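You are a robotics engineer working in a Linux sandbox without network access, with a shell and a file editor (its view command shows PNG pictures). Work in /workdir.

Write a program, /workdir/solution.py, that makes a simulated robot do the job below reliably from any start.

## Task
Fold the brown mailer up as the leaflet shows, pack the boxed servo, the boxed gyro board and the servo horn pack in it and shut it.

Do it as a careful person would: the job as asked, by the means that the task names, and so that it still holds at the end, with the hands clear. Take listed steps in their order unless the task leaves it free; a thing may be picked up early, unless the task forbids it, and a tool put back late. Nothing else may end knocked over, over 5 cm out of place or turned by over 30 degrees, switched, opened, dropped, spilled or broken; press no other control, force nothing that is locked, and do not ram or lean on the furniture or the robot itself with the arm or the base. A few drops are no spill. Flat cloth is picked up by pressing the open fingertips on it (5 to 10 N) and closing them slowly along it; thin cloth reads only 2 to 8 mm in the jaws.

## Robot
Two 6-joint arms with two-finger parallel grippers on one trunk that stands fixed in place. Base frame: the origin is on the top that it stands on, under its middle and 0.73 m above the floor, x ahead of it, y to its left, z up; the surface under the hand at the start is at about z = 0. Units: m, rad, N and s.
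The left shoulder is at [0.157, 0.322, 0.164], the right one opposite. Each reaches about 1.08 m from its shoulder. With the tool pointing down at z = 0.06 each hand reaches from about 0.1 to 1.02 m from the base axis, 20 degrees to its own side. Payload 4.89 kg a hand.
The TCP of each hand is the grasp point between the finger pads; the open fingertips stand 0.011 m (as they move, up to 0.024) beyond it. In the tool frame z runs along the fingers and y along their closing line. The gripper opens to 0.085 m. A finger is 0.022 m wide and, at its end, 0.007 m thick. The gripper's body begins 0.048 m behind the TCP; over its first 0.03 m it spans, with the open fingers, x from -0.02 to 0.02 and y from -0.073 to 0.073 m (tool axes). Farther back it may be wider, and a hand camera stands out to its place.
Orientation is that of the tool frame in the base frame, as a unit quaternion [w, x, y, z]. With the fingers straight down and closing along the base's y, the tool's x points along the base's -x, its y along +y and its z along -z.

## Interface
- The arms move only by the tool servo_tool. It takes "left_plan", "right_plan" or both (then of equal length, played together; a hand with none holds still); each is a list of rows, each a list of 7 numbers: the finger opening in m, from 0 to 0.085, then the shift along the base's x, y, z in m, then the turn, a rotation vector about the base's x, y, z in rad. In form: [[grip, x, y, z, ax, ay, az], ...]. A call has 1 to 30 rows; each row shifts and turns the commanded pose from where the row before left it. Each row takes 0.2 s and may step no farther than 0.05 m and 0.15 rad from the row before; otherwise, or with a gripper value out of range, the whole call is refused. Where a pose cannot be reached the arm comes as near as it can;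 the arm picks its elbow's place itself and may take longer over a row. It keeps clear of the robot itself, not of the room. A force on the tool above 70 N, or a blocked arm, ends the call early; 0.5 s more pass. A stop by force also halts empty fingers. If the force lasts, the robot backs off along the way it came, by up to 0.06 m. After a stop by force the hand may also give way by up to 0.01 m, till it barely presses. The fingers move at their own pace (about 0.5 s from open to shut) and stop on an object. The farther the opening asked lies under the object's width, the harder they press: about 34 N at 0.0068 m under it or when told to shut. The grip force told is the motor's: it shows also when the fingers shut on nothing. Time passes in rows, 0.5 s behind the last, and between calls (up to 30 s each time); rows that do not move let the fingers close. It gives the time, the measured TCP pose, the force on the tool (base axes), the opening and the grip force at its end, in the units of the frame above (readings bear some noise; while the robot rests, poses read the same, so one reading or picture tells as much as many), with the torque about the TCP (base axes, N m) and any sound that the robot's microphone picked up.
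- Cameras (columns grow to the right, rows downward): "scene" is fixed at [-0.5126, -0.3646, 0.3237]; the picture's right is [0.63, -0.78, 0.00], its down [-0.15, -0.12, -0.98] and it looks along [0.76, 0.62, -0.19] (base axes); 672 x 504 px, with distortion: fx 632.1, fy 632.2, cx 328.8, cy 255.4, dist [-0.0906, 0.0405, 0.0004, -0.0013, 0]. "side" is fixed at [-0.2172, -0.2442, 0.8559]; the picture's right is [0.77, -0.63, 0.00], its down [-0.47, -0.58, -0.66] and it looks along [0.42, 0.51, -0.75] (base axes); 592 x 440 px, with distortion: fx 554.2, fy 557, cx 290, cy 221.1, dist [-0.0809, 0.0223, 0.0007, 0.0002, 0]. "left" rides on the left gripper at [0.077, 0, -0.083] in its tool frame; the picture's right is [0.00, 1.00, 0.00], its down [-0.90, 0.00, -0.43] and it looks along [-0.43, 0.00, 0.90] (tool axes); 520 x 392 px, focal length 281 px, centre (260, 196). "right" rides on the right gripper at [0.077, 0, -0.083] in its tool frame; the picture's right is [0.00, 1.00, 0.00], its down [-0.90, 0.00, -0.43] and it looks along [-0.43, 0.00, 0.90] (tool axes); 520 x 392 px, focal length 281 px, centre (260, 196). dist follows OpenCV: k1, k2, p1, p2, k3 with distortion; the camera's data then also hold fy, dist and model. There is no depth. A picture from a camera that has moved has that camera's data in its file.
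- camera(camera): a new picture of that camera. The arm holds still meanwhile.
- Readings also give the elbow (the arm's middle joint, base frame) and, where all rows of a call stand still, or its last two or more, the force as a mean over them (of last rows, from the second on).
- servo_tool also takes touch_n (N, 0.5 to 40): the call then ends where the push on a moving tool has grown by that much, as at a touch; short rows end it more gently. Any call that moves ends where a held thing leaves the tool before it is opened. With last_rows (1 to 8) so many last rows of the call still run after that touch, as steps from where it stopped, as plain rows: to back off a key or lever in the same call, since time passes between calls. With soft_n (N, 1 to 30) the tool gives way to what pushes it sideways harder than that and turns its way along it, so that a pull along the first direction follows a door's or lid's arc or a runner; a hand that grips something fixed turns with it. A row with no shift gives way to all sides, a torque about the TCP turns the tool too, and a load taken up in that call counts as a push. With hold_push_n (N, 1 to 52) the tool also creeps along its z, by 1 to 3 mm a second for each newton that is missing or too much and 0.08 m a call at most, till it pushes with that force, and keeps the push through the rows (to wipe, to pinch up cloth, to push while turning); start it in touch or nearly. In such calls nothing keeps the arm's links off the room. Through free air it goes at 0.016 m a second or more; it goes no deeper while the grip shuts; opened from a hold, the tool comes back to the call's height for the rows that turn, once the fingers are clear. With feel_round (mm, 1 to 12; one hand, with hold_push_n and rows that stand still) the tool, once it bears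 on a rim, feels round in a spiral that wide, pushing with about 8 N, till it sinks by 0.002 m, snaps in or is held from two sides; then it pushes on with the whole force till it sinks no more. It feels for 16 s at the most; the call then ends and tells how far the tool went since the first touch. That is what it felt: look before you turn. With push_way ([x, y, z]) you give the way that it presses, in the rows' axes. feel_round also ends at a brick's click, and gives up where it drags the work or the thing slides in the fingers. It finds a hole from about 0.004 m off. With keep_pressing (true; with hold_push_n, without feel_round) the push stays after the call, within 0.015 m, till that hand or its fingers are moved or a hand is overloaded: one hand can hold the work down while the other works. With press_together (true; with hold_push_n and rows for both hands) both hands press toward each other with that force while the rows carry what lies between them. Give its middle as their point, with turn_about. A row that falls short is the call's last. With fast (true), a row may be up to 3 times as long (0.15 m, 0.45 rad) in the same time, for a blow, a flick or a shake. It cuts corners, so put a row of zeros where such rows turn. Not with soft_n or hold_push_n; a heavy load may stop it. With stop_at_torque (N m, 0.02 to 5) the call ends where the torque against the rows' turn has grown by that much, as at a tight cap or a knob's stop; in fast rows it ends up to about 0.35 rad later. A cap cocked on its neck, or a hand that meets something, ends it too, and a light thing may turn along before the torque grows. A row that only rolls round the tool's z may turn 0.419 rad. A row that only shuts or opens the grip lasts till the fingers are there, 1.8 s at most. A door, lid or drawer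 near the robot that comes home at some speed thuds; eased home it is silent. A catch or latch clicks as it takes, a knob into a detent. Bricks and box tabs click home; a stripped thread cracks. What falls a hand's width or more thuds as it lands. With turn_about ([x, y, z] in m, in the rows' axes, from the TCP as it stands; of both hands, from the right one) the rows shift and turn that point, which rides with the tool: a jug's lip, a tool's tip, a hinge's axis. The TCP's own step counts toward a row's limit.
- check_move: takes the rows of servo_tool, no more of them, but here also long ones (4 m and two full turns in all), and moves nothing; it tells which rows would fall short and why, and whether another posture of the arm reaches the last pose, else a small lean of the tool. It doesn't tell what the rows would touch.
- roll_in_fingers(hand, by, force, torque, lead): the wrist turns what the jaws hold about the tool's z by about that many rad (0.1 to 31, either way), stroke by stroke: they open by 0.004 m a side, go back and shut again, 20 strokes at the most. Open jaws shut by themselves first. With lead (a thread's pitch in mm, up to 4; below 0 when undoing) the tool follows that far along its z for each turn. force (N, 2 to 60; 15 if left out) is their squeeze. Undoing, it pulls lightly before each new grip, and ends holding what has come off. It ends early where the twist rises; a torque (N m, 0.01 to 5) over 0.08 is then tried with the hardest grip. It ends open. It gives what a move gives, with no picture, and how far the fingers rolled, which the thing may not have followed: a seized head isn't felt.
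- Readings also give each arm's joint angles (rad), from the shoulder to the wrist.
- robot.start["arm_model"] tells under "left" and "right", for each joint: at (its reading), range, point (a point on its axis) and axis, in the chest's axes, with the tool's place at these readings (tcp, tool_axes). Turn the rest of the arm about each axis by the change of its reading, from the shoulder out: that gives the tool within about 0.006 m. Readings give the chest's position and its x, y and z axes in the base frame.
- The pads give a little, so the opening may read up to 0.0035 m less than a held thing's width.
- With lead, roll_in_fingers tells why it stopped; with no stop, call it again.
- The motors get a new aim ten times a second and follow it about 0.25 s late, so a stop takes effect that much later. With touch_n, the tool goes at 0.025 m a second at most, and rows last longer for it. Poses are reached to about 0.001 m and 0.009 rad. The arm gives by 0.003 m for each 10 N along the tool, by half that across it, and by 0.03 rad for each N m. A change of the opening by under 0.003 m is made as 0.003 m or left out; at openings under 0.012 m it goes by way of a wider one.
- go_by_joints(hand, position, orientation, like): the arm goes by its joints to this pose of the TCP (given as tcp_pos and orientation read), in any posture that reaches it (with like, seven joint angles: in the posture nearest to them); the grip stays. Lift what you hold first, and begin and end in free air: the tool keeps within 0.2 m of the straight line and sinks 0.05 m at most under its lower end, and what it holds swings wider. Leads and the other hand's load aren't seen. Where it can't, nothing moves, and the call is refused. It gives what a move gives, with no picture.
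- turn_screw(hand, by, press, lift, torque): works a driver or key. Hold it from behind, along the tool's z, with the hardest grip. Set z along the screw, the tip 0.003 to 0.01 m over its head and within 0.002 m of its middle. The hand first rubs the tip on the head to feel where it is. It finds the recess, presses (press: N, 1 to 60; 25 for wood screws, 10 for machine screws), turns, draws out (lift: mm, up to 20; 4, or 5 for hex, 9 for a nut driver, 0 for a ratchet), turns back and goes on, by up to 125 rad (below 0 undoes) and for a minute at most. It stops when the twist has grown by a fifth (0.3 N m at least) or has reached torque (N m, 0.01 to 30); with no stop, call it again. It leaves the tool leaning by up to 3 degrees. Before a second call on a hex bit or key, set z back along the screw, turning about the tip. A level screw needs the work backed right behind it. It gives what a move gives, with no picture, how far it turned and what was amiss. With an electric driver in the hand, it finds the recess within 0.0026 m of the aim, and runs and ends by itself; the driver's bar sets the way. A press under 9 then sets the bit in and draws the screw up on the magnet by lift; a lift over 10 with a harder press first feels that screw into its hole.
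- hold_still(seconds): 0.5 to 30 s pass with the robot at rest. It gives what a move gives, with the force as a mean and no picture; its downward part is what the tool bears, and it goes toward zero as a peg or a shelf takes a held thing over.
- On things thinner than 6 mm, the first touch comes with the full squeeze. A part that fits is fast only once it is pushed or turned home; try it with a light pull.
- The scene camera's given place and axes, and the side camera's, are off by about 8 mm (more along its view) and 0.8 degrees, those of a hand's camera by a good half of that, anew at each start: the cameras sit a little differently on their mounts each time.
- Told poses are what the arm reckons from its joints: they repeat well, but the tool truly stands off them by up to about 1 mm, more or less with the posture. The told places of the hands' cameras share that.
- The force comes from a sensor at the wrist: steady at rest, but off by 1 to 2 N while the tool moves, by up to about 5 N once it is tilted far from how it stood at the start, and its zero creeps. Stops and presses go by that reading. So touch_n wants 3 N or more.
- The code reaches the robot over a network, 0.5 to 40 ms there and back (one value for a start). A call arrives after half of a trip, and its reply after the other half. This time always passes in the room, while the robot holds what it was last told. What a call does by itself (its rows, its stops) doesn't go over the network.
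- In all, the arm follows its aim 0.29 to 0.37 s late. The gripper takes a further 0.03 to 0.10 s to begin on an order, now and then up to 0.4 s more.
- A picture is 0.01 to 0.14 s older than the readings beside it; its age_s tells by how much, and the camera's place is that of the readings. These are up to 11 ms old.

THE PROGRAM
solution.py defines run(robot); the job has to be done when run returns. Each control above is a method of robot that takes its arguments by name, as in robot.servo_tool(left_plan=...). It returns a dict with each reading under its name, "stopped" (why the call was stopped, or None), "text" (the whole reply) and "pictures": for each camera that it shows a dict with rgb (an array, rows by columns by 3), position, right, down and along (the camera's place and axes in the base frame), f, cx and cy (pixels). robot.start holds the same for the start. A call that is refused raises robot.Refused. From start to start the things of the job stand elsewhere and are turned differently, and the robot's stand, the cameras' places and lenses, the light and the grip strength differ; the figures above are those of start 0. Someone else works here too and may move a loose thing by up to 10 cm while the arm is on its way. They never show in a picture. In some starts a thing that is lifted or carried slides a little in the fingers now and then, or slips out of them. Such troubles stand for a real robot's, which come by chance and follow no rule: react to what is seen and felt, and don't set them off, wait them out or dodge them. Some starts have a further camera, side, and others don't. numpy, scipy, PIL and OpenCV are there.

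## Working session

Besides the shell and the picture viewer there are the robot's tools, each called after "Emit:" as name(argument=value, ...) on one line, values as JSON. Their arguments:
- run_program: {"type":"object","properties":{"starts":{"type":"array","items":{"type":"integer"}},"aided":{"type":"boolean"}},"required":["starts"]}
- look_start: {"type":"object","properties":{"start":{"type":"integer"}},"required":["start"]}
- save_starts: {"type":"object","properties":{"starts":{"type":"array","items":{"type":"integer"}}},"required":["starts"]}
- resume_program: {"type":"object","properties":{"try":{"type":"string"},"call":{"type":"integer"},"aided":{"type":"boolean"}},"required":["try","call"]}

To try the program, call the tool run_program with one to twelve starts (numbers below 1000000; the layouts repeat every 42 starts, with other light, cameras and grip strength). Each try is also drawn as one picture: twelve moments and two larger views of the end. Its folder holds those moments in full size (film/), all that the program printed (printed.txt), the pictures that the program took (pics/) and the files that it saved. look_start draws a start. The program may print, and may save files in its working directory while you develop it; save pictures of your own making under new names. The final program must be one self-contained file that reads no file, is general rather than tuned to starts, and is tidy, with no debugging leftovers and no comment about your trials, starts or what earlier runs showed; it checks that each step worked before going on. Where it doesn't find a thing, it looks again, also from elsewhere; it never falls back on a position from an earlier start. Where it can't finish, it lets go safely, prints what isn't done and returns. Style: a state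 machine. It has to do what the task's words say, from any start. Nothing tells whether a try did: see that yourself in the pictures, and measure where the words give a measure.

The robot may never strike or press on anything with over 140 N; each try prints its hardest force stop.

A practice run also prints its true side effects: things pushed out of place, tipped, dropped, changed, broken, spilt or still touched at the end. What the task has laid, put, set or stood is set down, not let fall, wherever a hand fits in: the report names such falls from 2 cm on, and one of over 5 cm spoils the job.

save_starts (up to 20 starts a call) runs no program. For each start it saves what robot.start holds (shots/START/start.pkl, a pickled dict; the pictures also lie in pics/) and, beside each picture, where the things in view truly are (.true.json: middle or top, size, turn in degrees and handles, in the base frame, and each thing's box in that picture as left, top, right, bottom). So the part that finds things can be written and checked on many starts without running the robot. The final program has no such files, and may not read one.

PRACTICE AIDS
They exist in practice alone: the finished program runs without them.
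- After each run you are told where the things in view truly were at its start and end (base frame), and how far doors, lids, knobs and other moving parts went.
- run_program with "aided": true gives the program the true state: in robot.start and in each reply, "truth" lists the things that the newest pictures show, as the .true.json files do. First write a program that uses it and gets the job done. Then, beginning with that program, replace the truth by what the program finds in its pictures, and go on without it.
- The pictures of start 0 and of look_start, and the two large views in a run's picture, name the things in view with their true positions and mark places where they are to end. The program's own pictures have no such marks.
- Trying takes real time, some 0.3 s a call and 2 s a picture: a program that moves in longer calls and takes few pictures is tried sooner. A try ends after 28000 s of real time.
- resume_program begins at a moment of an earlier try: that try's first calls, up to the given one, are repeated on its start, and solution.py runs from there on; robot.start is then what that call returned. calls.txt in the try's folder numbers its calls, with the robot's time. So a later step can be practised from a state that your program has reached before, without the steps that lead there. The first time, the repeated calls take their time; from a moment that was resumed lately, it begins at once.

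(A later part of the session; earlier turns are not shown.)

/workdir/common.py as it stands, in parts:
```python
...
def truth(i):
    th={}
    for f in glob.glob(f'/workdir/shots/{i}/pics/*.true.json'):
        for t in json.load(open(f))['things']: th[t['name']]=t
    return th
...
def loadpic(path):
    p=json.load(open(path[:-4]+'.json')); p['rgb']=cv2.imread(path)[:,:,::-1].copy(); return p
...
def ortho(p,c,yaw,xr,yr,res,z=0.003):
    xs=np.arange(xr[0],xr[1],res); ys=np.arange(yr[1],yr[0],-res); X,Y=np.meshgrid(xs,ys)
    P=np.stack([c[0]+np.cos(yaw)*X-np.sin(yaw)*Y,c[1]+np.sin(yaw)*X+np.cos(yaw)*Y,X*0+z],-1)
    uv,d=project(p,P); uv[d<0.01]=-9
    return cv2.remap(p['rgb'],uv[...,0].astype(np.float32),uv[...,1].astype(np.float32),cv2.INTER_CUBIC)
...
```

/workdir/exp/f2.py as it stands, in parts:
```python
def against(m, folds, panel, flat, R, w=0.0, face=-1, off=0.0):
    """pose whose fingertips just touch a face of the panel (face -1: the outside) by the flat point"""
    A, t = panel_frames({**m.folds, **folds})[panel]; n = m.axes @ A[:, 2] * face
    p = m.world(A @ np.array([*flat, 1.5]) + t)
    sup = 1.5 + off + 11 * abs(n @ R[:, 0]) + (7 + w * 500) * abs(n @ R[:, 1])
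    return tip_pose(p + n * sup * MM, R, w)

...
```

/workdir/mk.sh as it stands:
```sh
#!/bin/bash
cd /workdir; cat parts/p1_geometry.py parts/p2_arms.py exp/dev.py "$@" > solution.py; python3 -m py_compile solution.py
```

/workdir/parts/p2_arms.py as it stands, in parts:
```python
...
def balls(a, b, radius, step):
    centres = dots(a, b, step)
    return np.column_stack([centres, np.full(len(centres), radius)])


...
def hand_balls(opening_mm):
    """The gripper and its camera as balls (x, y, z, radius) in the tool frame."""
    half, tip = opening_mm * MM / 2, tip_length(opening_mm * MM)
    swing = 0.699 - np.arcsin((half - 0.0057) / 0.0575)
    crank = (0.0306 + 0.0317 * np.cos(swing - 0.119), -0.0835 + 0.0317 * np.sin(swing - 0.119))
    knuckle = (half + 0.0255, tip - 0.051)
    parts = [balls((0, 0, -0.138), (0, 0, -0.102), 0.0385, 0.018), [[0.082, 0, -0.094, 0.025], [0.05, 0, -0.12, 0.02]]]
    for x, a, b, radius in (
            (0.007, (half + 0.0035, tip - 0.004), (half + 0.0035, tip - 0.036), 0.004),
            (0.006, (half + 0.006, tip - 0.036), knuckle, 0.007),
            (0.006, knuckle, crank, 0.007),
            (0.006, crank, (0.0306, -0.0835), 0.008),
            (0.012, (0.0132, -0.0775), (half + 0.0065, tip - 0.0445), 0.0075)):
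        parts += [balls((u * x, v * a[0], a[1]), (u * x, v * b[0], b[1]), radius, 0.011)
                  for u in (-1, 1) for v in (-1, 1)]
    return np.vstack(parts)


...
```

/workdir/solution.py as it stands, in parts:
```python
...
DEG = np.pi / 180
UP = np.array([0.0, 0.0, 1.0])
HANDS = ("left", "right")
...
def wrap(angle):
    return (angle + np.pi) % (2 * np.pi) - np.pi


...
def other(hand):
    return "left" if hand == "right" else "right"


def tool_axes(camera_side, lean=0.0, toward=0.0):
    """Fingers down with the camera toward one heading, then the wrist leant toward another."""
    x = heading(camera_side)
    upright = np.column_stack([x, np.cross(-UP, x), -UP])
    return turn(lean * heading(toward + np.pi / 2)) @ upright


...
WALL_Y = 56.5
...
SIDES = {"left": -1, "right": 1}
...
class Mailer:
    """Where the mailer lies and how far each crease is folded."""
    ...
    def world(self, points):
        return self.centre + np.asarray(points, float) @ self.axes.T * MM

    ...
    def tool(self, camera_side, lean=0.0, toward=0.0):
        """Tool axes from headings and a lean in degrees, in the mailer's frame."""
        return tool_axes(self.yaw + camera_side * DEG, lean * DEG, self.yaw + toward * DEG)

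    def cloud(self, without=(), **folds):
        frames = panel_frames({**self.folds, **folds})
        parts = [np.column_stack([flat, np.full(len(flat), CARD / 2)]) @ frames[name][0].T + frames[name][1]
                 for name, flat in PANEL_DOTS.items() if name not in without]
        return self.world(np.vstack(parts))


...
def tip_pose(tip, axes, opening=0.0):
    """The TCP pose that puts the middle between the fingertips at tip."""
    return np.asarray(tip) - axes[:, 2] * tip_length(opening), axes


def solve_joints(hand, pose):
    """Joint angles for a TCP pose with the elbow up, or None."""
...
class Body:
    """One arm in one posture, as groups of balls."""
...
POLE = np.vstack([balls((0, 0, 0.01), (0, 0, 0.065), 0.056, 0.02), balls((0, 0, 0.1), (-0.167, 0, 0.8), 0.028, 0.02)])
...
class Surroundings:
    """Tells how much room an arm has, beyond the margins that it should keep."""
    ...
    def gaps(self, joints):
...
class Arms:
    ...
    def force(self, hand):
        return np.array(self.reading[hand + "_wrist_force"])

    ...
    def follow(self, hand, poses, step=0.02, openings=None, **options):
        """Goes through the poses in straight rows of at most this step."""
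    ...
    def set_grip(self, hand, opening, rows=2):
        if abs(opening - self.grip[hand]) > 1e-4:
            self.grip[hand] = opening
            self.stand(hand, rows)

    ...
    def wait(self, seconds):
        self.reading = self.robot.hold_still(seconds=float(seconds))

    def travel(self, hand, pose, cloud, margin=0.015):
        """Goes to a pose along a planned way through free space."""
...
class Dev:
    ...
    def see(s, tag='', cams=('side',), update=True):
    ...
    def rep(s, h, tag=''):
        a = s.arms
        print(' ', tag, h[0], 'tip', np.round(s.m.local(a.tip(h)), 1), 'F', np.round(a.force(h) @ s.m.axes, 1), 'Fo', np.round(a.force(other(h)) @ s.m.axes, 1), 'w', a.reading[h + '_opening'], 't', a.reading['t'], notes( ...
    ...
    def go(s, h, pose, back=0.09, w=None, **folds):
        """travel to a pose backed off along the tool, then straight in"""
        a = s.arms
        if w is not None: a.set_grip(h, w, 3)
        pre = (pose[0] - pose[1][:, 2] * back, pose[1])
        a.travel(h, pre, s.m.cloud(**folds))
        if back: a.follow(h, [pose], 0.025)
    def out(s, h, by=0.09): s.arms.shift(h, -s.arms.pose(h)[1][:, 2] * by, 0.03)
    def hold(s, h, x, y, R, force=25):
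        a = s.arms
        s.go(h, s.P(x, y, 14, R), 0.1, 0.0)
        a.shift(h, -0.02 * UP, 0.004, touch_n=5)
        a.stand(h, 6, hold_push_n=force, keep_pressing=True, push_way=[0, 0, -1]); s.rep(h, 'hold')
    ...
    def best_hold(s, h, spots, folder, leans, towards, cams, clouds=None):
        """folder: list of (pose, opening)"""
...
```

```bash
cd /workdir; cat exp/dev.py exp/f1.py exp/f2.py exp/f3.py; cat common.py
```

```text
# ---- development helpers
np.set_printoptions(suppress=True, legacy='1.25')
def truth_of(res):
    t = res['truth']; t = t['things'] if isinstance(t, dict) else t
    return {x['name'].replace('brown mailer ', ''): x for x in t}
def short(n): return n.replace('front wall','front').replace('back wall','back').replace('tuck flap','flap').replace('outer wall','outer').replace('inner wall','inner').replace('wall top','top').replace('lid wing','wing')
def notes(r): return [l[:170] for l in r['text'].split('\n') if l and not l.startswith(('t:', 'left_', 'right_', 'chest', 'left joints', 'right joints','stops so far'))]
class Dev:
    def __init__(s, robot):
        s.robot = robot; s.arms = Arms(robot); s.m = None; s.calls = 0
        for h in HANDS: s.arms.grip[h] = 0.0 if s.arms.opening(h) < 0.002 else round(s.arms.opening(h), 3)
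    def see(s, tag='', cams=('side',), update=True):
        t = {}
        for c in cams: t.update(truth_of(s.robot.camera(camera=c)))
        f = {short(k): v['now'] for k, v in t.items() if 'now' in v and short(k) in PANELS}
        pose = None
        for k in ('front wall', 'back wall'):
            if k in t and 'brown mailer' not in t:
                a = np.array(t[k]['axis']); yaw = np.arctan2(a[1], a[0]) + (np.pi if k == 'front wall' else 0)
                pose = (np.array(t[k]['pivot']) + turn(yaw * UP)[:, 1] * (0.0565 if k == 'front wall' else -0.0565), yaw)
        if 'brown mailer' in t: pose = (t['brown mailer']['centre'], t['brown mailer']['yaw'] * DEG)
        if update or s.m is None:
            old = s.m.folds if s.m else {}
            if pose: s.m = Mailer(*pose, {**old, **f})
            else: s.m.folds.update(f)
        print('SEE', tag, None if pose is None else (np.round(pose[0], 3).tolist(), round(pose[1] / DEG, 1)), t.get('brown mailer', {}).get('tilt'), {k: v for k, v in f.items() if abs(v) > 0.9})
        return t
    def rep(s, h, tag=''):
        a = s.arms
        print(' ', tag, h[0], 'tip', np.round(s.m.local(a.tip(h)), 1), 'F', np.round(a.force(h) @ s.m.axes, 1), 'Fo', np.round(a.force(other(h)) @ s.m.axes, 1), 'w', a.reading[h + '_opening'], 't', a.reading['t'], notes(a.reading) or '')
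    def P(s, x, y, z, R, w=0.0): return tip_pose(s.m.world([x, y, z]), R, w)
    def go(s, h, pose, back=0.09, w=None, **folds):
        """travel to a pose backed off along the tool, then straight in"""
        a = s.arms
        if w is not None: a.set_grip(h, w, 3)
        pre = (pose[0] - pose[1][:, 2] * back, pose[1])
        a.travel(h, pre, s.m.cloud(**folds))
        if back: a.follow(h, [pose], 0.025)
    def out(s, h, by=0.09): s.arms.shift(h, -s.arms.pose(h)[1][:, 2] * by, 0.03)
    def hold(s, h, x, y, R, force=25):
        a = s.arms
        s.go(h, s.P(x, y, 14, R), 0.1, 0.0)
        a.shift(h, -0.02 * UP, 0.004, touch_n=5)
        a.stand(h, 6, hold_push_n=force, keep_pressing=True, push_way=[0, 0, -1]); s.rep(h, 'hold')
    def park(s, h):
        side = 1 if h == 'left' else -1
        s.arms.travel(h, (np.array([0.42, side * 0.45, 0.36]), tool_axes(np.pi)), s.m.cloud())
    def best_hold(s, h, spots, folder, leans, towards, cams, clouds=None):
        """folder: list of (pose, opening)"""
        bodies = [Body(other(h), solve_joints(other(h), p), w) for p, w in folder]; best = (-9,)
        cloud = s.m.cloud(without=('base',)); cloud = cloud[cloud[:, 2] > 0.008]
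        spaces = [Surroundings(h, 0.0, b, cloud if i == 0 else None, 0.002) for i, b in enumerate(bodies)]
        for x, y in spots:
            for lean in leans:
                for to in towards:
                    for cam in cams:
                        R = s.m.tool(to + cam, lean, to); q = solve_joints(h, s.P(x, y, 3, R))
                        if q is None: continue
                        r = min(min(sp.room(q, ('low',)) for sp in spaces), 0.02) - lean * 1e-4
                        if r > best[0]: best = (r, x, y, R, lean, to, cam)
        print('holder', h, [np.round(v, 3) for v in best if np.ndim(v) == 0])
        return best[1:4]
WALK = 0.05
def edge_pose(contact, n, R0, finger, engaged, pitch, roll=0.0, yaw=0.0):
    """pose that has one finger's leading face on the contact point, engaged mm from its tip"""
    t = np.cross(UP, n)
    Q = turn(UP * yaw * DEG) @ turn(n * roll * DEG) @ turn(-t * pitch * DEG)
    return tip_pose(contact - Q @ (finger * (WALK / 2 + 0.0035) * t + 0.011 * n + engaged * MM * UP), Q @ R0, WALK)

def lift_edge(d, h, edge, inward, R, force, length):
    """edge: mailer xy of the panel's edge; inward: heading (deg, mailer) toward the crease"""
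    a, m = d.arms, d.m
    n = m.axes @ heading(inward * DEG); t = np.cross(UP, n); b = WALK / 2 + 0.0035
    e = m.world([*edge, 0])
    start = edge_pose(e + b * t - 0.009 * n + 0.011 * UP, n, R, 1, 3, 0, 0, -3)
    d.go(h, start, 0.1, WALK)
    a.shift(h, -0.02 * UP, 0.002, touch_n=4); d.rep(h, 'table')
    a.stand(h, 16, hold_push_n=force, push_way=list(map(float, n))); d.rep(h, 'pushed')
    felt = a.pose(h)[0] - edge_pose(e + b * t + 0.003 * UP, n, R, 1, 3, 0, 0, -3)[0]
    print('  felt', np.round(felt @ m.axes * 1000, 1))
    e = e + felt
    def at(finger, engaged, high, pitch, roll, yaw):
        back = length - np.sqrt(length ** 2 - (high - 3) ** 2)
        return edge_pose(e + finger * b * t + (back * n + high * UP) * MM, n, R, finger, engaged, pitch, roll, yaw)
    keys = [(1, 3, 3, 0, 0, -3), (1, 3, 11.5, 0, 8, -3), (1, 3, 11.5, 0, 8, 0), (-1, 11, 11.5, 0, 8, 0), (-1, 11, 11.5, 0, 8, 3),
            (-1, 11, 20, 0, -8, 3), (-1, 11, 20, 0, -8, 0), (1, 19, 20, 0, -8, 0), (1, 19, 20, 0, -8, -3), (1, 19, 21, 0, 0, -3), (1, 19, 21, 0, 0, 0), (1, 19, 30, 25, 0, 0)]
    counts = [4, 2, 0, 2, 6, 2, 0, 2, 3, 2, 6]
    poses = [at(*(np.array(p) + (np.array(q) - p) * (k + 1) / c)) for p, q, c in zip(keys, keys[1:], counts) for k in range(c)]
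    a.follow(h, poses, 0.02); d.rep(h, 'walked')
    return e

def wall_push(theta, r, length, under):
    """(distance toward the crease from the crease, height) of the finger's leading lower edge"""
    t = theta * DEG
    if theta <= 90:
        return -length * np.cos(t) - 1.5 * np.sin(t), max(1.5 + length * np.sin(t) - under, 2)
    return -r * np.cos(t) - 1.5 * np.sin(t), 1.5 + r * np.sin(t) - 1.5 * np.cos(t)

def front_wall(d, h):
    a = d.arms; g = other(h)
    for cam in (-90, 90):
        R = d.m.tool(cam); keys = [(d.P(0, -138, 0, R, .05), .05), (d.P(0, -30, 30, R, .05), .05)]
        if all(solve_joints(h, p) is not None for p, _ in keys): break
    x, y, Rh = d.best_hold(g, [(0, 35), (40, 35), (-40, 35)], keys, (20, 30, 40), range(0, 181, 30), (0, 90, 180, 270))
    d.hold(g, x, y, Rh, 30)
    lift_edge(d, h, (0, FRONT_EDGE), 90, R, 10, 62)
    d.see('walked', (h,), False)
    poses = []
    for th in list(range(25, 91, 5)) + list(range(95, 141, 5)) + [143]:
        u, z = wall_push(th, 48, 62, 15.5)
        poses.append(d.P(0, -WALL_Y + u - 11, z, R, .05))
    a.follow(h, poses[:4], 0.004); d.rep(h, '40'); d.see('40', (h,), False)
    a.follow(h, poses[4:], 0.006); d.rep(h, '143'); d.see('143', (h,), False)
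    a.wait(20); d.rep(h, 'held')
    a.follow(h, poses[-2:12:-1] + [d.P(0, -100, 50, R, .05)], 0.012); d.out(h); d.out(g, 0.12)
    d.see('front done', (h,))

def carry(d, h, centre, yaw):
    a = d.arms
    for cam in (-90, 90):
        path = [Mailer(d.m.centre + s * (np.array([*centre, 0]) - d.m.centre), d.m.yaw + s * wrap(yaw - d.m.yaw)) for s in np.linspace(0, 1, 12)]
        poses = [tip_pose(k.world([0, -WALL_Y, 32]), k.tool(cam + 90), 0.003) for k in path]
        qs = [solve_joints(h, p) for p in poses]
        if all(q is not None for q in qs) and np.abs(np.diff(qs, axis=0)).max() < 1: break
    else: raise Trouble('carry')
    d.go(h, poses[0], 0.09, 0.04); a.set_grip(h, 0.0, 3); d.rep(h, 'pinch')
    a.follow(h, poses, 0.015); a.set_grip(h, 0.04, 3); d.out(h)
    d.see('carried', (h,))

def against(m, folds, panel, flat, R, w=0.0, face=-1, off=0.0):
    """pose whose fingertips just touch a face of the panel (face -1: the outside) by the flat point"""
    A, t = panel_frames({**m.folds, **folds})[panel]; n = m.axes @ A[:, 2] * face
    p = m.world(A @ np.array([*flat, 1.5]) + t)
    sup = 1.5 + off + 11 * abs(n @ R[:, 0]) + (7 + w * 500) * abs(n @ R[:, 1])
    return tip_pose(p + n * sup * MM, R, w)

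def back_wall(d, h):
    a = d.arms; g = other(h); m = d.m
    R = m.tool(90); R3 = m.tool(90, 50, 90); n = -m.axes[:, 1]
    poses = []
    for th in list(range(10, 115, 4)):
        if th + 25 < 90:
            c = m.world(on_panel({'back': th}, 'back', (0, FLAP_EDGE - th * 0.06, 0)))
            poses.append(edge_pose(c, n, R, 0, 19, 25))
        else:
            poses.append(against(m, {'back': th}, 'back', (0, FLAP_EDGE - 25), m.tool(90, 25, 90), WALK))
    keys = [(poses[0], .05), (poses[-1], .05), (against(m, {'back': 143}, 'back', (0, 98), R3), 0.0)]
    x, y, Rh = d.best_hold(g, [(0, -5)], keys, (22, 25), [-90], (0, 180))
    d.hold(g, x, y, Rh, 30)
    lift_edge(d, h, (0, FLAP_EDGE), -90, R, 9, 228)
    d.see('walked', (h,), False)
    a.follow(h, poses[:5], 0.005); d.rep(h, '24'); d.see('24', ('side',), False)
    a.follow(h, poses[5:], 0.012); d.rep(h, '114'); d.see('114', ('side',), False)
    a.wait(8)
    a.follow(h, poses[-2:11:-1], 0.02); a.shift(h, m.axes @ [0, 0.05, 0.02])
    d.see('stage 1', ('side', h))
    th0 = d.m.folds['back']
    d.go(h, against(m, {'back': th0}, 'back', (0, 98), R3, off=12), 0.0, 0.0) if 0 else None
    first = against(m, {'back': th0}, 'back', (0, 98), R3, off=10)
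    a.set_grip(h, 0.0, 3)
    a.travel(h, (first[0] + m.axes @ [0, 0.04, 0.0], R3), d.m.cloud()); a.follow(h, [first], 0.015); d.rep(h, 'near')
    poses = [against(m, {'back': th}, 'back', (0, 98), R3) for th in list(np.arange(th0, 141, 5)) + [143]]
    a.follow(h, poses[:-5], 0.006); d.rep(h, '120'); d.see('120', ('side',), False)
    a.follow(h, poses[-5:], 0.004); d.rep(h, '143'); d.see('143', ('side', 'scene'), False)
    a.wait(20); d.rep(h, 'held')
    a.follow(h, poses[-2:2:-1], 0.012); a.shift(h, m.axes @ [0, 0.09, 0.01]); d.out(g, 0.12)
    d.see('back done', ('side', g))

def back_crease(d, h, s):
    a = d.arms; g = other(h); m = d.m; R3 = m.tool(90, 50, 90); th0 = m.folds['back']
    d.out(g, 0.12)
    to = 0 if s > 0 else 180
    d.hold(g, s * 148, -20, m.tool(to + 20 * s, 35, to + 20 * s), 35)
    first = against(m, {'back': th0}, 'back', (s * 70, 98), R3, off=14)
    a.set_grip(h, 0.0, 3)
    a.travel(h, (first[0] + m.axes @ [0, 0.04, 0.003], R3), d.m.cloud()); a.follow(h, [first], 0.015); d.rep(h, 'near')
    poses = [against(m, {'back': th}, 'back', (s * 70, 98), R3) for th in list(np.arange(th0, 141, 5)) + [143]]
    a.follow(h, poses[:7], 0.006); d.rep(h, '90'); d.see('90', ('side',), False)
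    a.follow(h, poses[7:], 0.004); d.rep(h, '143'); d.see('143', ('side', 'scene'), False)
    a.wait(20); d.rep(h, 'held')
    a.follow(h, poses[-2:2:-1], 0.012); a.shift(h, m.axes @ [0, 0.06, 0.005]); d.out(g, 0.12)
    d.see('back done', ('side', g))

def run(robot):
    d = Dev(robot); d.see(cams=('left', 'side'))
    back_crease(d, 'right', 1)
    d.park('right')
    carry(d, 'left', (0.22, 0.0), np.pi / 2)
    d.see(cams=('side',))
import json,pickle,glob,numpy as np
def truth(i):
    th={}
    for f in glob.glob(f'/workdir/shots/{i}/pics/*.true.json'):
        for t in json.load(open(f))['things']: th[t['name']]=t
    return th
def start(i): return pickle.load(open(f'/workdir/shots/{i}/start.pkl','rb'))
import cv2
def loadpic(path):
    p=json.load(open(path[:-4]+'.json')); p['rgb']=cv2.imread(path)[:,:,::-1].copy(); return p
def project(p,P):
    P=np.asarray(P,float); d=P-np.array(p['position'])
    z=d@np.array(p['along']); x=d@np.array(p['right'])/z; y=d@np.array(p['down'])/z
    if 'dist' in p:
        k1,k2,p1,p2,k3=p['dist']; r2=x*x+y*y; k=1+k1*r2+k2*r2*r2+k3*r2**3
        x,y=x*k+2*p1*x*y+p2*(r2+2*x*x), y*k+p1*(r2+2*y*y)+2*p2*x*y
    return np.stack([p['cx']+p['f']*x,p['cy']+p.get('fy',p['f'])*y],-1),z
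def ortho(p,c,yaw,xr,yr,res,z=0.003):
    xs=np.arange(xr[0],xr[1],res); ys=np.arange(yr[1],yr[0],-res); X,Y=np.meshgrid(xs,ys)
    P=np.stack([c[0]+np.cos(yaw)*X-np.sin(yaw)*Y,c[1]+np.sin(yaw)*X+np.cos(yaw)*Y,X*0+z],-1)
    uv,d=project(p,P); uv[d<0.01]=-9
    return cv2.remap(p['rgb'],uv[...,0].astype(np.float32),uv[...,1].astype(np.float32),cv2.INTER_CUBIC)
HALF=[(0,-108.5),(7,-111.5),(10,-118.5),(90,-118.5),(90,-116.5),(117,-115),(140,-102),(140,-62),(137,-59),(137,-57.5),(156,-57.5),(156,-53.5),(222,-51),(222,51),(156,53.5),(156,57.5),(137,57.5),(137,59),(140,62),(140,102),(116,115),(90,117),(90,119.5),(84,120.5),(100,126),(113,136),(125,150),(135,166),(135,203),(82,222),(82,229),(77,229),(77,265),(75,274),(68,282),(57,285),(0,285)]
OUT=np.array(HALF+[(-x,y) for x,y in HALF[::-1]])/1000
def rot2(a): return np.array([[np.cos(a),-np.sin(a)],[np.sin(a),np.cos(a)]])
```

View /workdir/runs/023_start23/hand0.png

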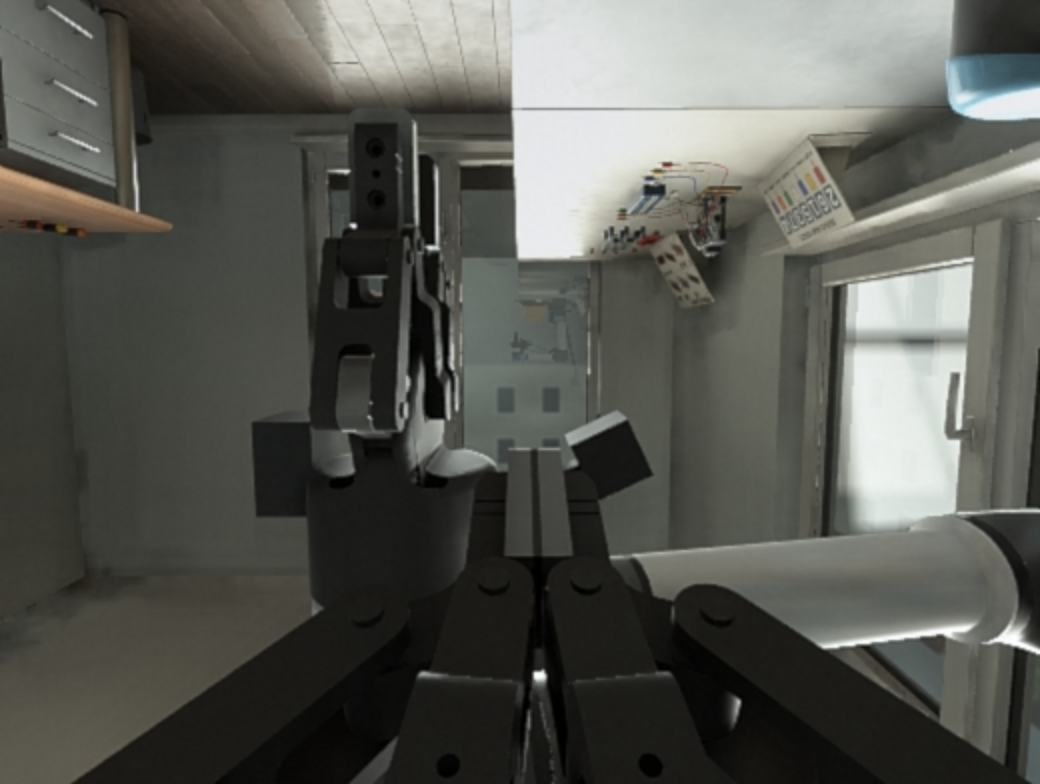

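View /workdir/runs/023_start23/hand1.png

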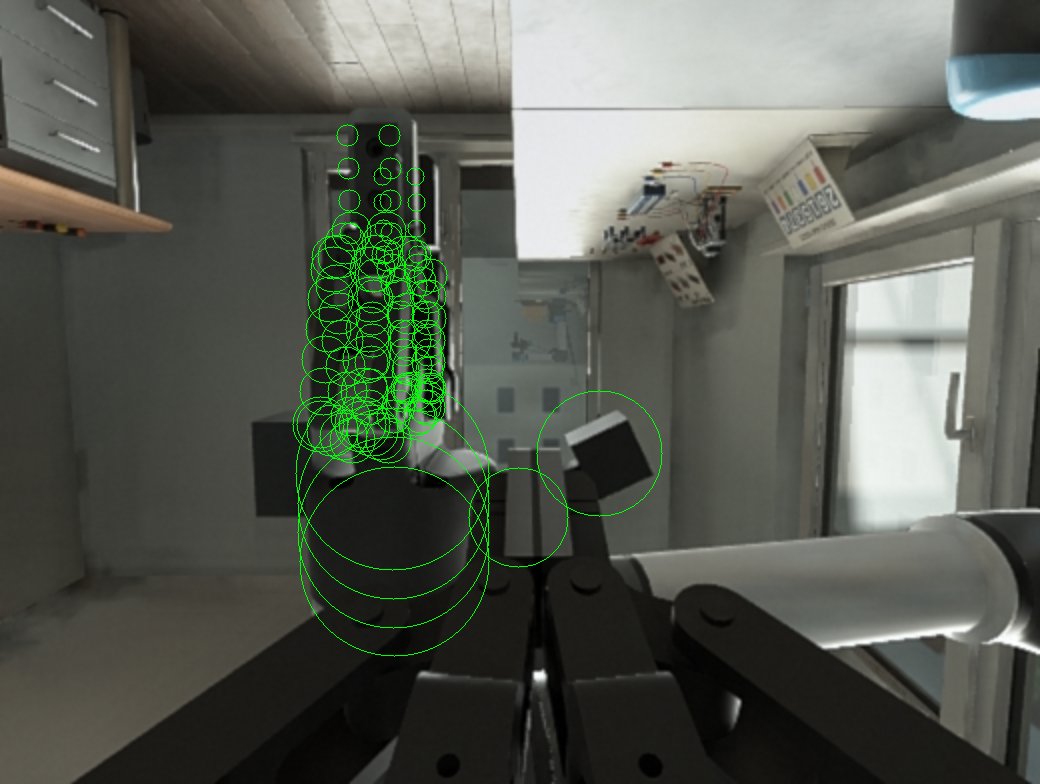

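```bash
cd /workdir; ls v | head -80; cat runs/021_start23/calls.txt | tail -20; cat exp/f9.py
```

```text
A.png
A_s.jpg
B.png
B_s.jpg
a.png
leaf.png
leaf_s.jpg
scene_all.png
side_all.png
81 204.1 s camera
82 204.2 s camera
83 224.7 s hold_still
84 228.2 s servo_tool
85 229.7 s servo_tool
86 231.2 s servo_tool
87 231.2 s camera
88 231.2 s camera
89 238.0 s servo_tool
90 240.5 s servo_tool
91 242.0 s servo_tool
92 249.0 s servo_tool
93 250.5 s servo_tool
94 252.0 s servo_tool
95 253.4 s servo_tool
96 258.7 s servo_tool
97 260.2 s servo_tool
98 261.7 s servo_tool
99 261.7 s camera
100 261.7 s camera
def run(robot):
    d = Dev(robot); d.see(cams=('left', 'side')); a = d.arms
    print(a.pose('left'), a.pose('right'))
    d.park('right')
    R = tool_axes(-np.pi/2)
    a.travel('left', (np.array([0.5, 0.2, 0.35]), tool_axes(np.pi)), d.m.cloud(), 0.03)
    for eye, tgt in (((0.45, -0.02, 0.40), (0.45, 0.2, 0.42)),):
        al = unit(np.subtract(tgt, eye)); r = unit(np.cross(al, UP)); C = np.column_stack([r, np.cross(al, r), al])
        for C2 in (C, C @ np.diag([-1, -1, 1]), C @ turn([0, 0, np.pi / 2]), C @ turn([0, 0, -np.pi / 2])):
            Rr = C2 @ CAMERA_AXES.T; pose = (np.array(eye) - Rr @ CAMERA_PLACE, Rr)
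            if Surroundings('right', 0, a.body('left')).room_at(pose) > 0:
                a.travel('right', pose, d.m.cloud(), 0.03); pic = robot.camera(camera='right')['pictures']['right']
                img = cv2.resize(pic['rgb'][:, :, ::-1], None, fx=2, fy=2); cv2.imwrite('hand0.png', img)
                for b in a.body('left').hand:
                    v = b[:3] - pic['position']; z = v @ pic['along']
                    cv2.circle(img, (int(2 * (pic['cx'] + pic['f'] * (v @ pic['right']) / z)), int(2 * (pic['cy'] + pic['f'] * (v @ pic['down']) / z))), int(2 * pic['f'] * b[3] / z), (0, 255, 0), 1)
                cv2.imwrite('hand1.png', img); break
```

```bash
cd /workdir; python3 - <<'E'
import re
s=open('parts/p2_arms.py').read()
s=s.replace("""    parts = [balls((0, 0, -0.138), (0, 0, -0.102), 0.0385, 0.018), [[0.082, 0, -0.094, 0.025], [0.05, 0, -0.12, 0.02]]]""",
"""    parts = [balls((0, 0, -0.138), (0, 0, -0.102), 0.0385, 0.018),
             balls((0.083, -0.011, -0.093), (0.083, 0.011, -0.093), 0.018, 0.011),
             balls((0.05, 0, -0.1), (0.05, 0, -0.12), 0.018, 0.02)]
    parts += [balls((-0.042, y, -0.09), (-0.042, y, -0.11), 0.015, 0.02) for y in (-0.01, 0.01)]""")
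open('parts/p2_arms.py','w').write(s)
E
ls runs/021_start23/film runs/021_start23/pics | tail -40; cat runs/021_start23/printed.txt | tail -12
```

```text
runs/021_start23/film:
00_104s.png
01_112s.png
02_130s.png
03_137s.png
04_148s.png
05_158s.png
06_180s.png
07_196s.png
08_204s.png
09_225s.png
10_252s.png
11_262s.png

runs/021_start23/pics:
088_right.json
088_right.png
089_left.json
089_left.png
090_side.json
090_side.png
103_side.json
103_side.png
105_side.json
105_side.png
106_scene.json
106_scene.png
112_side.json
112_side.png
113_left.json
113_left.png
126_left.json
126_left.png
127_side.json
127_side.png
SEE  ([0.302, 0.14, 0.002], 180.0) 0 {'front': 83.5, 'flap': 1.5, 'back': 57.1, 'right front ear': -1.1, 'left front ear': -1.1, 'lid': 1.0}
  hold l tip [148.2 -19.6   7.9] F [ 1.1 -8.4 34.4] Fo [ 0.1  0.9 -1. ] w 0.0 t 187.8 
  near r tip [ 70.3 100.7  22.3] F [ 0.6  2.  -2.1] Fo [ 0.7 -7.6 34.1] w 0.0 t 197.1 
  90 r tip [69.4 67.7 42.3] F [-0.   3.9 -3.3] Fo [ 1.  -7.8 34.5] w 0.0 t 199.6 
SEE 90 ([0.302, 0.14, 0.002], 180.0) 0 {'right top': 1.9, 'right outer': -1.2, 'right front ear': -1.0, 'back': 86.5, 'lid': 1.0, 'flap': 1.4, 'front': 83.5}
  143 r tip [70.1 27.5 31.9] F [-0.8  7.6  4.3] Fo [ 0.9 -7.6 34. ] w 0.0 t 204.1 
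SEE 143 ([0.302, 0.14, 0.002], 180.0) 0 {'right top': 1.4, 'right back ear': -2.0, 'back': 136.3, 'lid': 1.0, 'front': 83.5, 'flap': 1.4, 'left back ear': -1.5, 'right front ear': -1.0}
  held r tip [69.9 27.2 31.5] F [-1.3  6.   3.2] Fo [ 0.6 -6.8 34. ] w 0.0 t 224.7 
SEE back done ([0.301, 0.14, 0.002], -180.0) 0 {'right back ear': -1.2, 'back': 79.1, 'right front ear': -1.0, 'flap': 1.4, 'left back ear': -1.2}
  pinch l tip [  0.1 -56.7  32.1] F [0.  0.1 1. ] Fo [ 0.2  0.5 -0.7] w 0.0029 t 253.4 
SEE carried ([0.219, 0.0, 0.002], 90.0) 0 {'front': 83.6, 'right front ear': -1.0, 'left front ear': -1.0, 'back': 73.2, 'flap': 1.4, 'right back ear': -1.2}
SEE  ([0.219, 0.0, 0.002], 90.0) 0 {'front': 83.6, 'right front ear': -1.0, 'left front ear': -1.0, 'back': 73.2, 'flap': 1.4, 'right back ear': -1.2}
```

View /workdir/runs/021_start23/film.png

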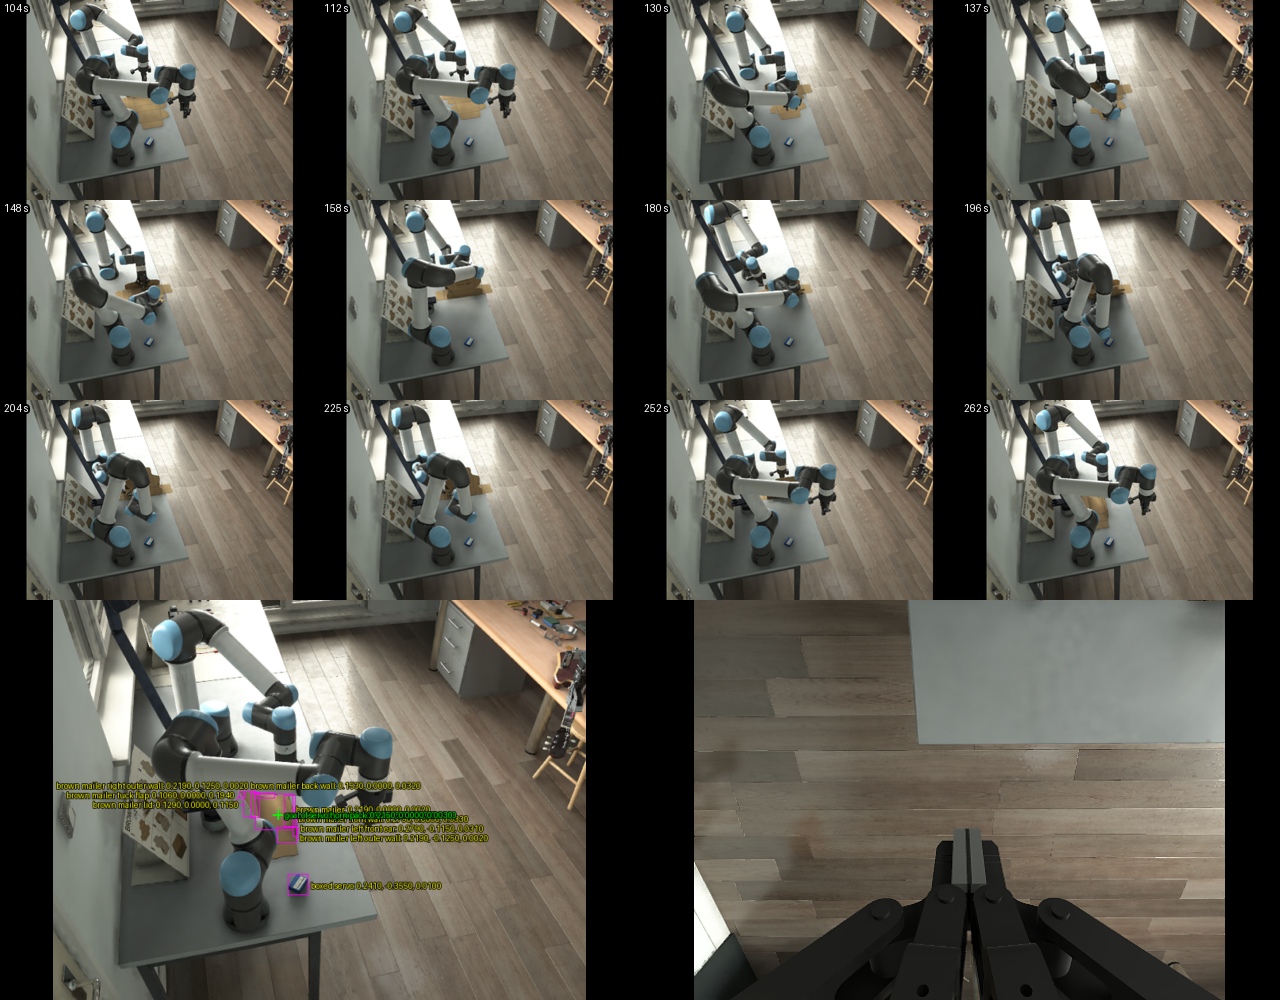

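```bash
cd /workdir; python3 - <<'E'
import cv2,numpy as np
a=[cv2.imread(f'runs/021_start23/film/{n}.png') for n in ('10_252s','11_262s')]
print(a[0].shape)
h,w=a[0].shape[:2]
c=[cv2.resize(x[int(h*.1):int(h*.8),int(w*.15):int(w*.7)],None,fx=1.5,fy=1.5) for x in a]
cv2.imwrite('v/a.png',np.hstack(c))
E
```

```text
(400, 640, 3)
```

View /workdir/v/a.png

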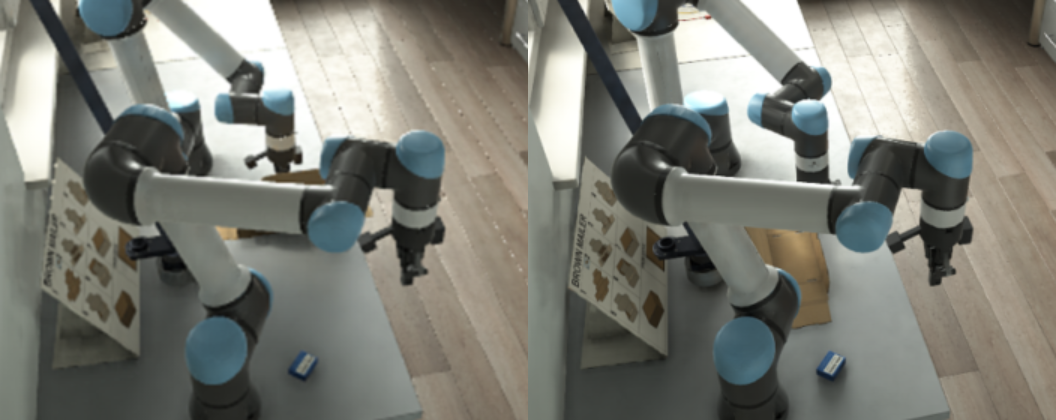

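```bash
cd /workdir; ./mk.sh exp/f1.py exp/f2.py exp/f3.py; python3 - <<'E'
from solution import *
m=Mailer((0.301,0.14),np.pi,{'front':83.6,'back':79.1})
park=Body('right',solve_joints('right',(np.array([0.42,-0.45,0.36]),tool_axes(np.pi))),0)
from scipy.spatial import cKDTree
for cam in (-90,90):
  for s in np.linspace(0,1,6):
    k=Mailer(m.centre+s*(np.array([.22,0,0])-m.centre),m.yaw+s*wrap(np.pi/2-m.yaw),m.folds)
    p=tip_pose(k.world([0,-WALL_Y,32]),k.tool(cam+90),0.003); q=solve_joints('left',p)
    if q is None: print(cam,s,None); continue
    c=k.cloud(); c=c[c[:,2]>0.07]; T=cKDTree(c); b=Body('left',q,0.003)
    print(cam,round(s,1),np.round(q,2),{n:round(1000*(T.query(getattr(b,n)[:,:3])[0]-getattr(b,n)[:,3]).min()) for n in('upper','fore','wrist','hand')}, round(1000*(T.query(POLE[:,:3])[0]-POLE[:,3]).min()),round(1000*(T.query(park.upper[:,:3])[0]-park.upper[:,3]).min()))
E
```

```text
-90 0.0 [ 0.33 -0.16  2.55  2.38  1.57  0.33] {'upper': 205, 'fore': 276, 'wrist': 107, 'hand': 71} 127 276
-90 0.2 [ 0.42 -0.1   2.49  2.4   1.57  0.1 ] {'upper': 182, 'fore': 261, 'wrist': 107, 'hand': 71} 105 264
-90 0.4 [ 0.51 -0.02  2.43  2.41  1.57 -0.11] {'upper': 166, 'fore': 243, 'wrist': 107, 'hand': 71} 102 222
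-90 0.6 [ 0.61  0.05  2.35  2.4   1.57 -0.33] {'upper': 161, 'fore': 222, 'wrist': 106, 'hand': 71} 109 160
-90 0.8 [ 0.71  0.12  2.27  2.39  1.57 -0.55] {'upper': 171, 'fore': 198, 'wrist': 88, 'hand': 71} 106 106
-90 1.0 [ 0.81  0.19  2.18  2.38  1.57 -0.76] {'upper': 198, 'fore': 172, 'wrist': 73, 'hand': 71} 93 84
90 0.0 [ 0.33 -0.16  2.55  2.38  1.57 -2.81] {'upper': 205, 'fore': 276, 'wrist': 107, 'hand': 71} 127 276
90 0.2 None
90 0.4 None
90 0.6 [0.61 0.05 2.35 2.4  1.57 2.81] {'upper': 161, 'fore': 222, 'wrist': 106, 'hand': 71} 109 160
90 0.8 [0.71 0.12 2.27 2.39 1.57 2.6 ] {'upper': 171, 'fore': 198, 'wrist': 88, 'hand': 71} 106 106
90 1.0 [0.81 0.19 2.18 2.38 1.57 2.38] {'upper': 198, 'fore': 172, 'wrist': 73, 'hand': 71} 93 84
```

```bash
cd /workdir; cat > exp/f4.py <<'E'

def ear_poses(m, side, which, top, lean, t0, t1, cam, r=38, z=22):
    s = SIDES[side]; e = -1 if which == 'front' else 1; name = f'{side} {which} ear'; out = []
    for th in list(np.arange(0, top - 1, 8)) + [top]:
        to = t0 + (t1 - t0) * th / top
        to = 90 - s * (90 - e * to)
        R = m.tool(to + cam, lean, to)
        out.append((against(m, {name: th}, name, (s * (90 + r), e * (56.5 + z)), R), {name: th}))
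    first = against(m, {name: 0}, name, (s * (90 + r), e * (56.5 + z)), out[0][0][1], off=10)
    return [(first, {name: 0})] + out, name

def rate(d, h, path, name, w=0.0, every=3):
    worst = (9, '')
    for pose, folds in path[::every] + path[-1:]:
        q = solve_joints(h, pose)
        if q is None: return (-1, 'ik')
        c = d.m.cloud(without=name, **folds); c = c[c[:, 2] > 0.008]
        g = Surroundings(h, w, None, c, 0.002).gaps(q); k = min(g, key=g.get)
        worst = min(worst, (g[k], k))
    return worst

def ear(d, h, side, which, top=165):
    a = d.arms; g = other(h); m = d.m; s = SIDES[side]
    best = None
    for lean in ((0, 15, 25) if which == 'front' else (30, 35, 40)):
        for t0, t1 in (((0, 0), (30, 0), (30, -20)) if which == 'front' else ((10, -90), (10, -70), (0, -60))):
            for cam in (0, 90, 180, 270):
                path, name = ear_poses(m, side, which, top, lean, t0, t1, cam)
                r = rate(d, h, path, (name,))
                if best is None or r[0] > best[0][0]: best = (r, path, (lean, t0, t1, cam))
    print(name, best[0], best[2]); path = best[1]
    to = 180 if s > 0 else 0
    if abs(a.force(g)[2]) < 12:
        x, y, Rh = d.best_hold(g, [(-s * 148, 0)], [(p, 0) for p, _ in path[::5] + path[-1:]], (0, 15, 25), (to - 40, to, to + 40), (0, 90, 180, 270))
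        d.hold(g, x, y, Rh, 25)
    poses = [p for p, _ in path]
    d.go(h, poses[0], 0.08, 0.0); d.rep(h, 'near')
    a.follow(h, poses[1:12], 0.006); d.rep(h, '80'); d.see('80', (h,), False)
    a.follow(h, poses[12:], 0.006); d.rep(h, 'top'); d.see('top', (h,), False)
    a.wait(8)
    a.follow(h, poses[-2:9:-1], 0.012); d.out(h, 0.08)
    d.see(name, (h, 'side'))

def run(robot):
    d = Dev(robot); d.see(cams=('left', 'side')); a = d.arms; m = d.m
    h = 'left'; centre, yaw = (0.27, 0.0), -np.pi / 2
    path = [Mailer(d.m.centre + s * (np.array([*centre, 0]) - d.m.centre), d.m.yaw + s * wrap(yaw - d.m.yaw)) for s in np.linspace(0, 1, 12)]
    poses = [tip_pose(k.world([0, -WALL_Y, 32]), k.tool(0), 0.003) for k in path]
    a.travel(h, (poses[0][0] + 0.09 * UP, poses[0][1]), m.cloud()); d.see('above', (h,), False)
    a.follow(h, poses[:1], 0.025); d.see('down', (h,), False)
    a.set_grip(h, 0.0, 3); d.see('pinch', (h, 'side'), False)
    a.follow(h, poses, 0.015); d.see('moved', (h, 'side'), False)
    a.set_grip(h, 0.04, 3); d.out(h); d.see('carried', (h, 'side'))
    ear(d, 'right', 'right', 'front'); ear(d, 'right', 'right', 'back')
    d.out('left', 0.1); d.park('right')
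    ear(d, 'left', 'left', 'front'); ear(d, 'left', 'left', 'back')
E
./mk.sh exp/f1.py exp/f2.py exp/f4.py; python3 - <<'E'
from solution import *
class D: pass
d=D()
for c,yaw in (((0.27,0),-90),((0.24,0),-90),((0.22,0),90)):
  d.m=m=Mailer(c,yaw*DEG,{'front':83.6,'back':79.1})
  for h in HANDS:
   for which in ('front','back'):
    side='right'
    res=[]
    for lean in ((0, 15, 25) if which == 'front' else (30, 35, 40)):
        for t0, t1 in (((0, 0), (30, 0), (30, -20)) if which == 'front' else ((10, -90), (10, -70), (0, -60))):
            for cam in (0, 90, 180, 270):
                path, name = ear_poses(m, side, which, 165, lean, t0, t1, cam)
                r = rate(d, h, path, (name,)); res.append((round(r[0]*1000),r[1],lean,t0,t1,cam))
    print(c,yaw,h,which,sorted(res)[::-1][:3])
E
```

```text
(0.27, 0) -90 left front [(11, 'things', 25, 30, -20, 270), (11, 'things', 15, 30, -20, 270), (8, 'things', 0, 30, 0, 270)]
(0.27, 0) -90 left back [(10, 'things', 40, 10, -90, 0), (9, 'things', 35, 10, -90, 0), (4, 'things', 35, 10, -70, 0)]
(0.27, 0) -90 right front [(8, 'things', 0, 30, 0, 270), (8, 'things', 0, 30, -20, 270), (8, 'things', 0, 0, 0, 270)]
(0.27, 0) -90 right back [(-5, 'itself', 30, 10, -70, 0), (-5, 'itself', 30, 0, -60, 0), (-6, 'things', 30, 10, -70, 270)]
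(0.24, 0) -90 left front [(11, 'things', 25, 30, -20, 270), (11, 'things', 15, 30, -20, 270), (8, 'things', 0, 30, 0, 270)]
(0.24, 0) -90 left back [(10, 'things', 40, 10, -90, 0), (9, 'things', 35, 10, -90, 0), (4, 'things', 35, 10, -70, 0)]
(0.24, 0) -90 right front [(8, 'things', 0, 30, 0, 270), (8, 'things', 0, 30, -20, 270), (8, 'things', 0, 0, 0, 270)]
(0.24, 0) -90 right back [(-1000, 'ik', 40, 10, -70, 270), (-1000, 'ik', 40, 10, -70, 180), (-1000, 'ik', 40, 10, -70, 90)]
(0.22, 0) 90 left front [(8, 'things', 0, 0, 0, 270), (7, 'things', 15, 0, 0, 270), (6, 'things', 25, 30, 0, 90)]
(0.22, 0) 90 left back [(-1000, 'ik', 40, 10, -70, 270), (-1000, 'ik', 40, 10, -70, 180), (-1000, 'ik', 40, 10, -70, 90)]
(0.22, 0) 90 right front [(11, 'things', 25, 30, -20, 270), (11, 'things', 15, 30, -20, 270), (8, 'things', 0, 30, 0, 270)]
(0.22, 0) 90 right back [(-2, 'things', 40, 10, -70, 180), (-2, 'things', 40, 10, -90, 180), (-2, 'things', 40, 0, -60, 270)]
```

```bash
cd /workdir; python3 - <<'E'
from solution import *
class D: pass
d=D()
for c,yaw in (((0.301,0.14),180),((0.25,0.1),135),((0.25,0.0),135),((0.25,0.0),225),((0.25,0.1),225)):
  d.m=m=Mailer(c,yaw*DEG,{'front':83.6,'back':79.1})
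  for side in SIDES:
   for which in ('front','back'):
    out=[]
    for h in HANDS:
      res=[]
      for lean in ((0, 15) if which == 'front' else (35, 40)):
        for t0, t1 in (((30, 0), (30, -20)) if which == 'front' else ((10, -90), (10, -70))):
            for cam in (0, 90, 180, 270):
                path, name = ear_poses(m, side, which, 165, lean, t0, t1, cam)
                r = rate(d, h, path, (name,)); res.append((round(r[0]*1000),r[1],lean,t0,t1,cam))
      out.append(sorted(res)[-1])
    print(c,yaw,side,which,out)
E
```

```text
(0.301, 0.14) 180 left front [(11, 'things', 15, 30, -20, 90), (11, 'things', 15, 30, -20, 90)]
(0.301, 0.14) 180 left back [(10, 'things', 40, 10, -90, 0), (-2, 'things', 40, 10, -70, 180)]
(0.301, 0.14) 180 right front [(-9, 'itself', 0, 30, 0, 270), (4, 'things', 15, 30, 0, 90)]
(0.301, 0.14) 180 right back [(-1000, 'ik', 40, 10, -70, 270), (-41, 'pole', 35, 10, -90, 180)]
(0.25, 0.1) 135 left front [(11, 'things', 15, 30, -20, 90), (5, 'things', 15, 30, 0, 270)]
(0.25, 0.1) 135 left back [(-2, 'things', 40, 10, -70, 180), (4, 'things', 35, 10, -70, 0)]
(0.25, 0.1) 135 right front [(-4, 'itself', 0, 30, 0, 180), (8, 'things', 0, 30, 0, 270)]
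(0.25, 0.1) 135 right back [(-1000, 'ik', 40, 10, -70, 270), (-2, 'things', 40, 10, -70, 180)]
(0.25, 0.0) 135 left front [(11, 'things', 15, 30, -20, 90), (7, 'things', 15, 30, 0, 90)]
(0.25, 0.0) 135 left back [(-2, 'things', 40, 10, -70, 180), (4, 'things', 35, 10, -70, 0)]
(0.25, 0.0) 135 right front [(8, 'things', 0, 30, 0, 270), (8, 'things', 0, 30, 0, 270)]
(0.25, 0.0) 135 right back [(-1000, 'ik', 40, 10, -70, 270), (-37, 'pole', 40, 10, -70, 180)]
(0.25, 0.0) 225 left front [(11, 'things', 15, 30, -20, 90), (11, 'things', 15, 30, -20, 90)]
(0.25, 0.0) 225 left back [(10, 'things', 40, 10, -90, 0), (-2, 'things', 40, 10, -70, 180)]
(0.25, 0.0) 225 right front [(3, 'things', 0, 30, -20, 180), (3, 'pole', 0, 30, 0, 270)]
(0.25, 0.0) 225 right back [(-17, 'pole', 35, 10, -70, 270), (-1000, 'ik', 40, 10, -70, 270)]
(0.25, 0.1) 225 left front [(11, 'things', 15, 30, -20, 90), (11, 'things', 15, 30, -20, 90)]
(0.25, 0.1) 225 left back [(-1000, 'ik', 40, 10, -70, 270), (-2, 'things', 40, 10, -70, 180)]
(0.25, 0.1) 225 right front [(8, 'things', 0, 30, 0, 270), (8, 'things', 0, 30, 0, 270)]
(0.25, 0.1) 225 right back [(-11, 'pole', 35, 10, -70, 270), (-1000, 'ik', 40, 10, -70, 270)]
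```

```bash
cd /workdir; python3 - <<'E'
from common import *
p=loadpic('runs/021_start23/pics/127_side.png')
im=ortho(p,(0,0),0,(-0.2,0.7),(-0.6,0.7),0.002,0)[:,:,::-1].copy()
for x in np.arange(0,0.7,0.1): cv2.line(im,(int((x+0.2)/0.002),0),(int((x+0.2)/0.002),650),(0,255,0),1)
for y in np.arange(-0.6,0.7,0.1): cv2.line(im,(0,int((0.7-y)/0.002)),(450,int((0.7-y)/0.002)),(0,255,0) if abs(y)>0.01 else (0,0,255),1)
cv2.imwrite('v/a.png',im)
for k,v in truth(23).items():
    if 'mailer' not in k or k in('brown mailer','brown mailer lid','brown mailer left inner wall'): print(k,v)
E
```

```text
brown mailer {'name': 'brown mailer', 'centre': [0.271, -0.088, 0.002], 'size': [0.186, 0.113, 0.003], 'yaw': 123.0, 'tilt': 0, 'foot_top_z': [0.0, 0.003]}
boxed servo {'name': 'boxed servo', 'centre': [0.241, -0.355, 0.01], 'size': [0.058, 0.042, 0.02], 'yaw': -131.0, 'tilt': 0, 'foot_top_z': [0.0, 0.02]}
boxed gyro board {'name': 'boxed gyro board', 'centre': [0.056, 0.094, 0.009], 'size': [0.054, 0.038, 0.017], 'yaw': 40.0, 'tilt': 0, 'foot_top_z': [0.0, 0.017]}
servo horn pack {'name': 'servo horn pack', 'centre': [0.261, 0.208, 0.009], 'size': [0.05, 0.036, 0.017], 'yaw': -30.0, 'tilt': 0, 'foot_top_z': [0.0, 0.017]}
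brown mailer left inner wall {'name': 'brown mailer left inner wall', 'centre': [0.377, -0.251, 0.002], 'handles': [[0.39, -0.27, 0.002]], 'moves': 'turns', 'axis': [-0.84, -0.55, 0.0], 'pivot': [0.36, -0.225, 0.002], 'now': 0.0, 'shut_open': [90.0, 0.0], 'box': [0, 0, 21, 19]}
```

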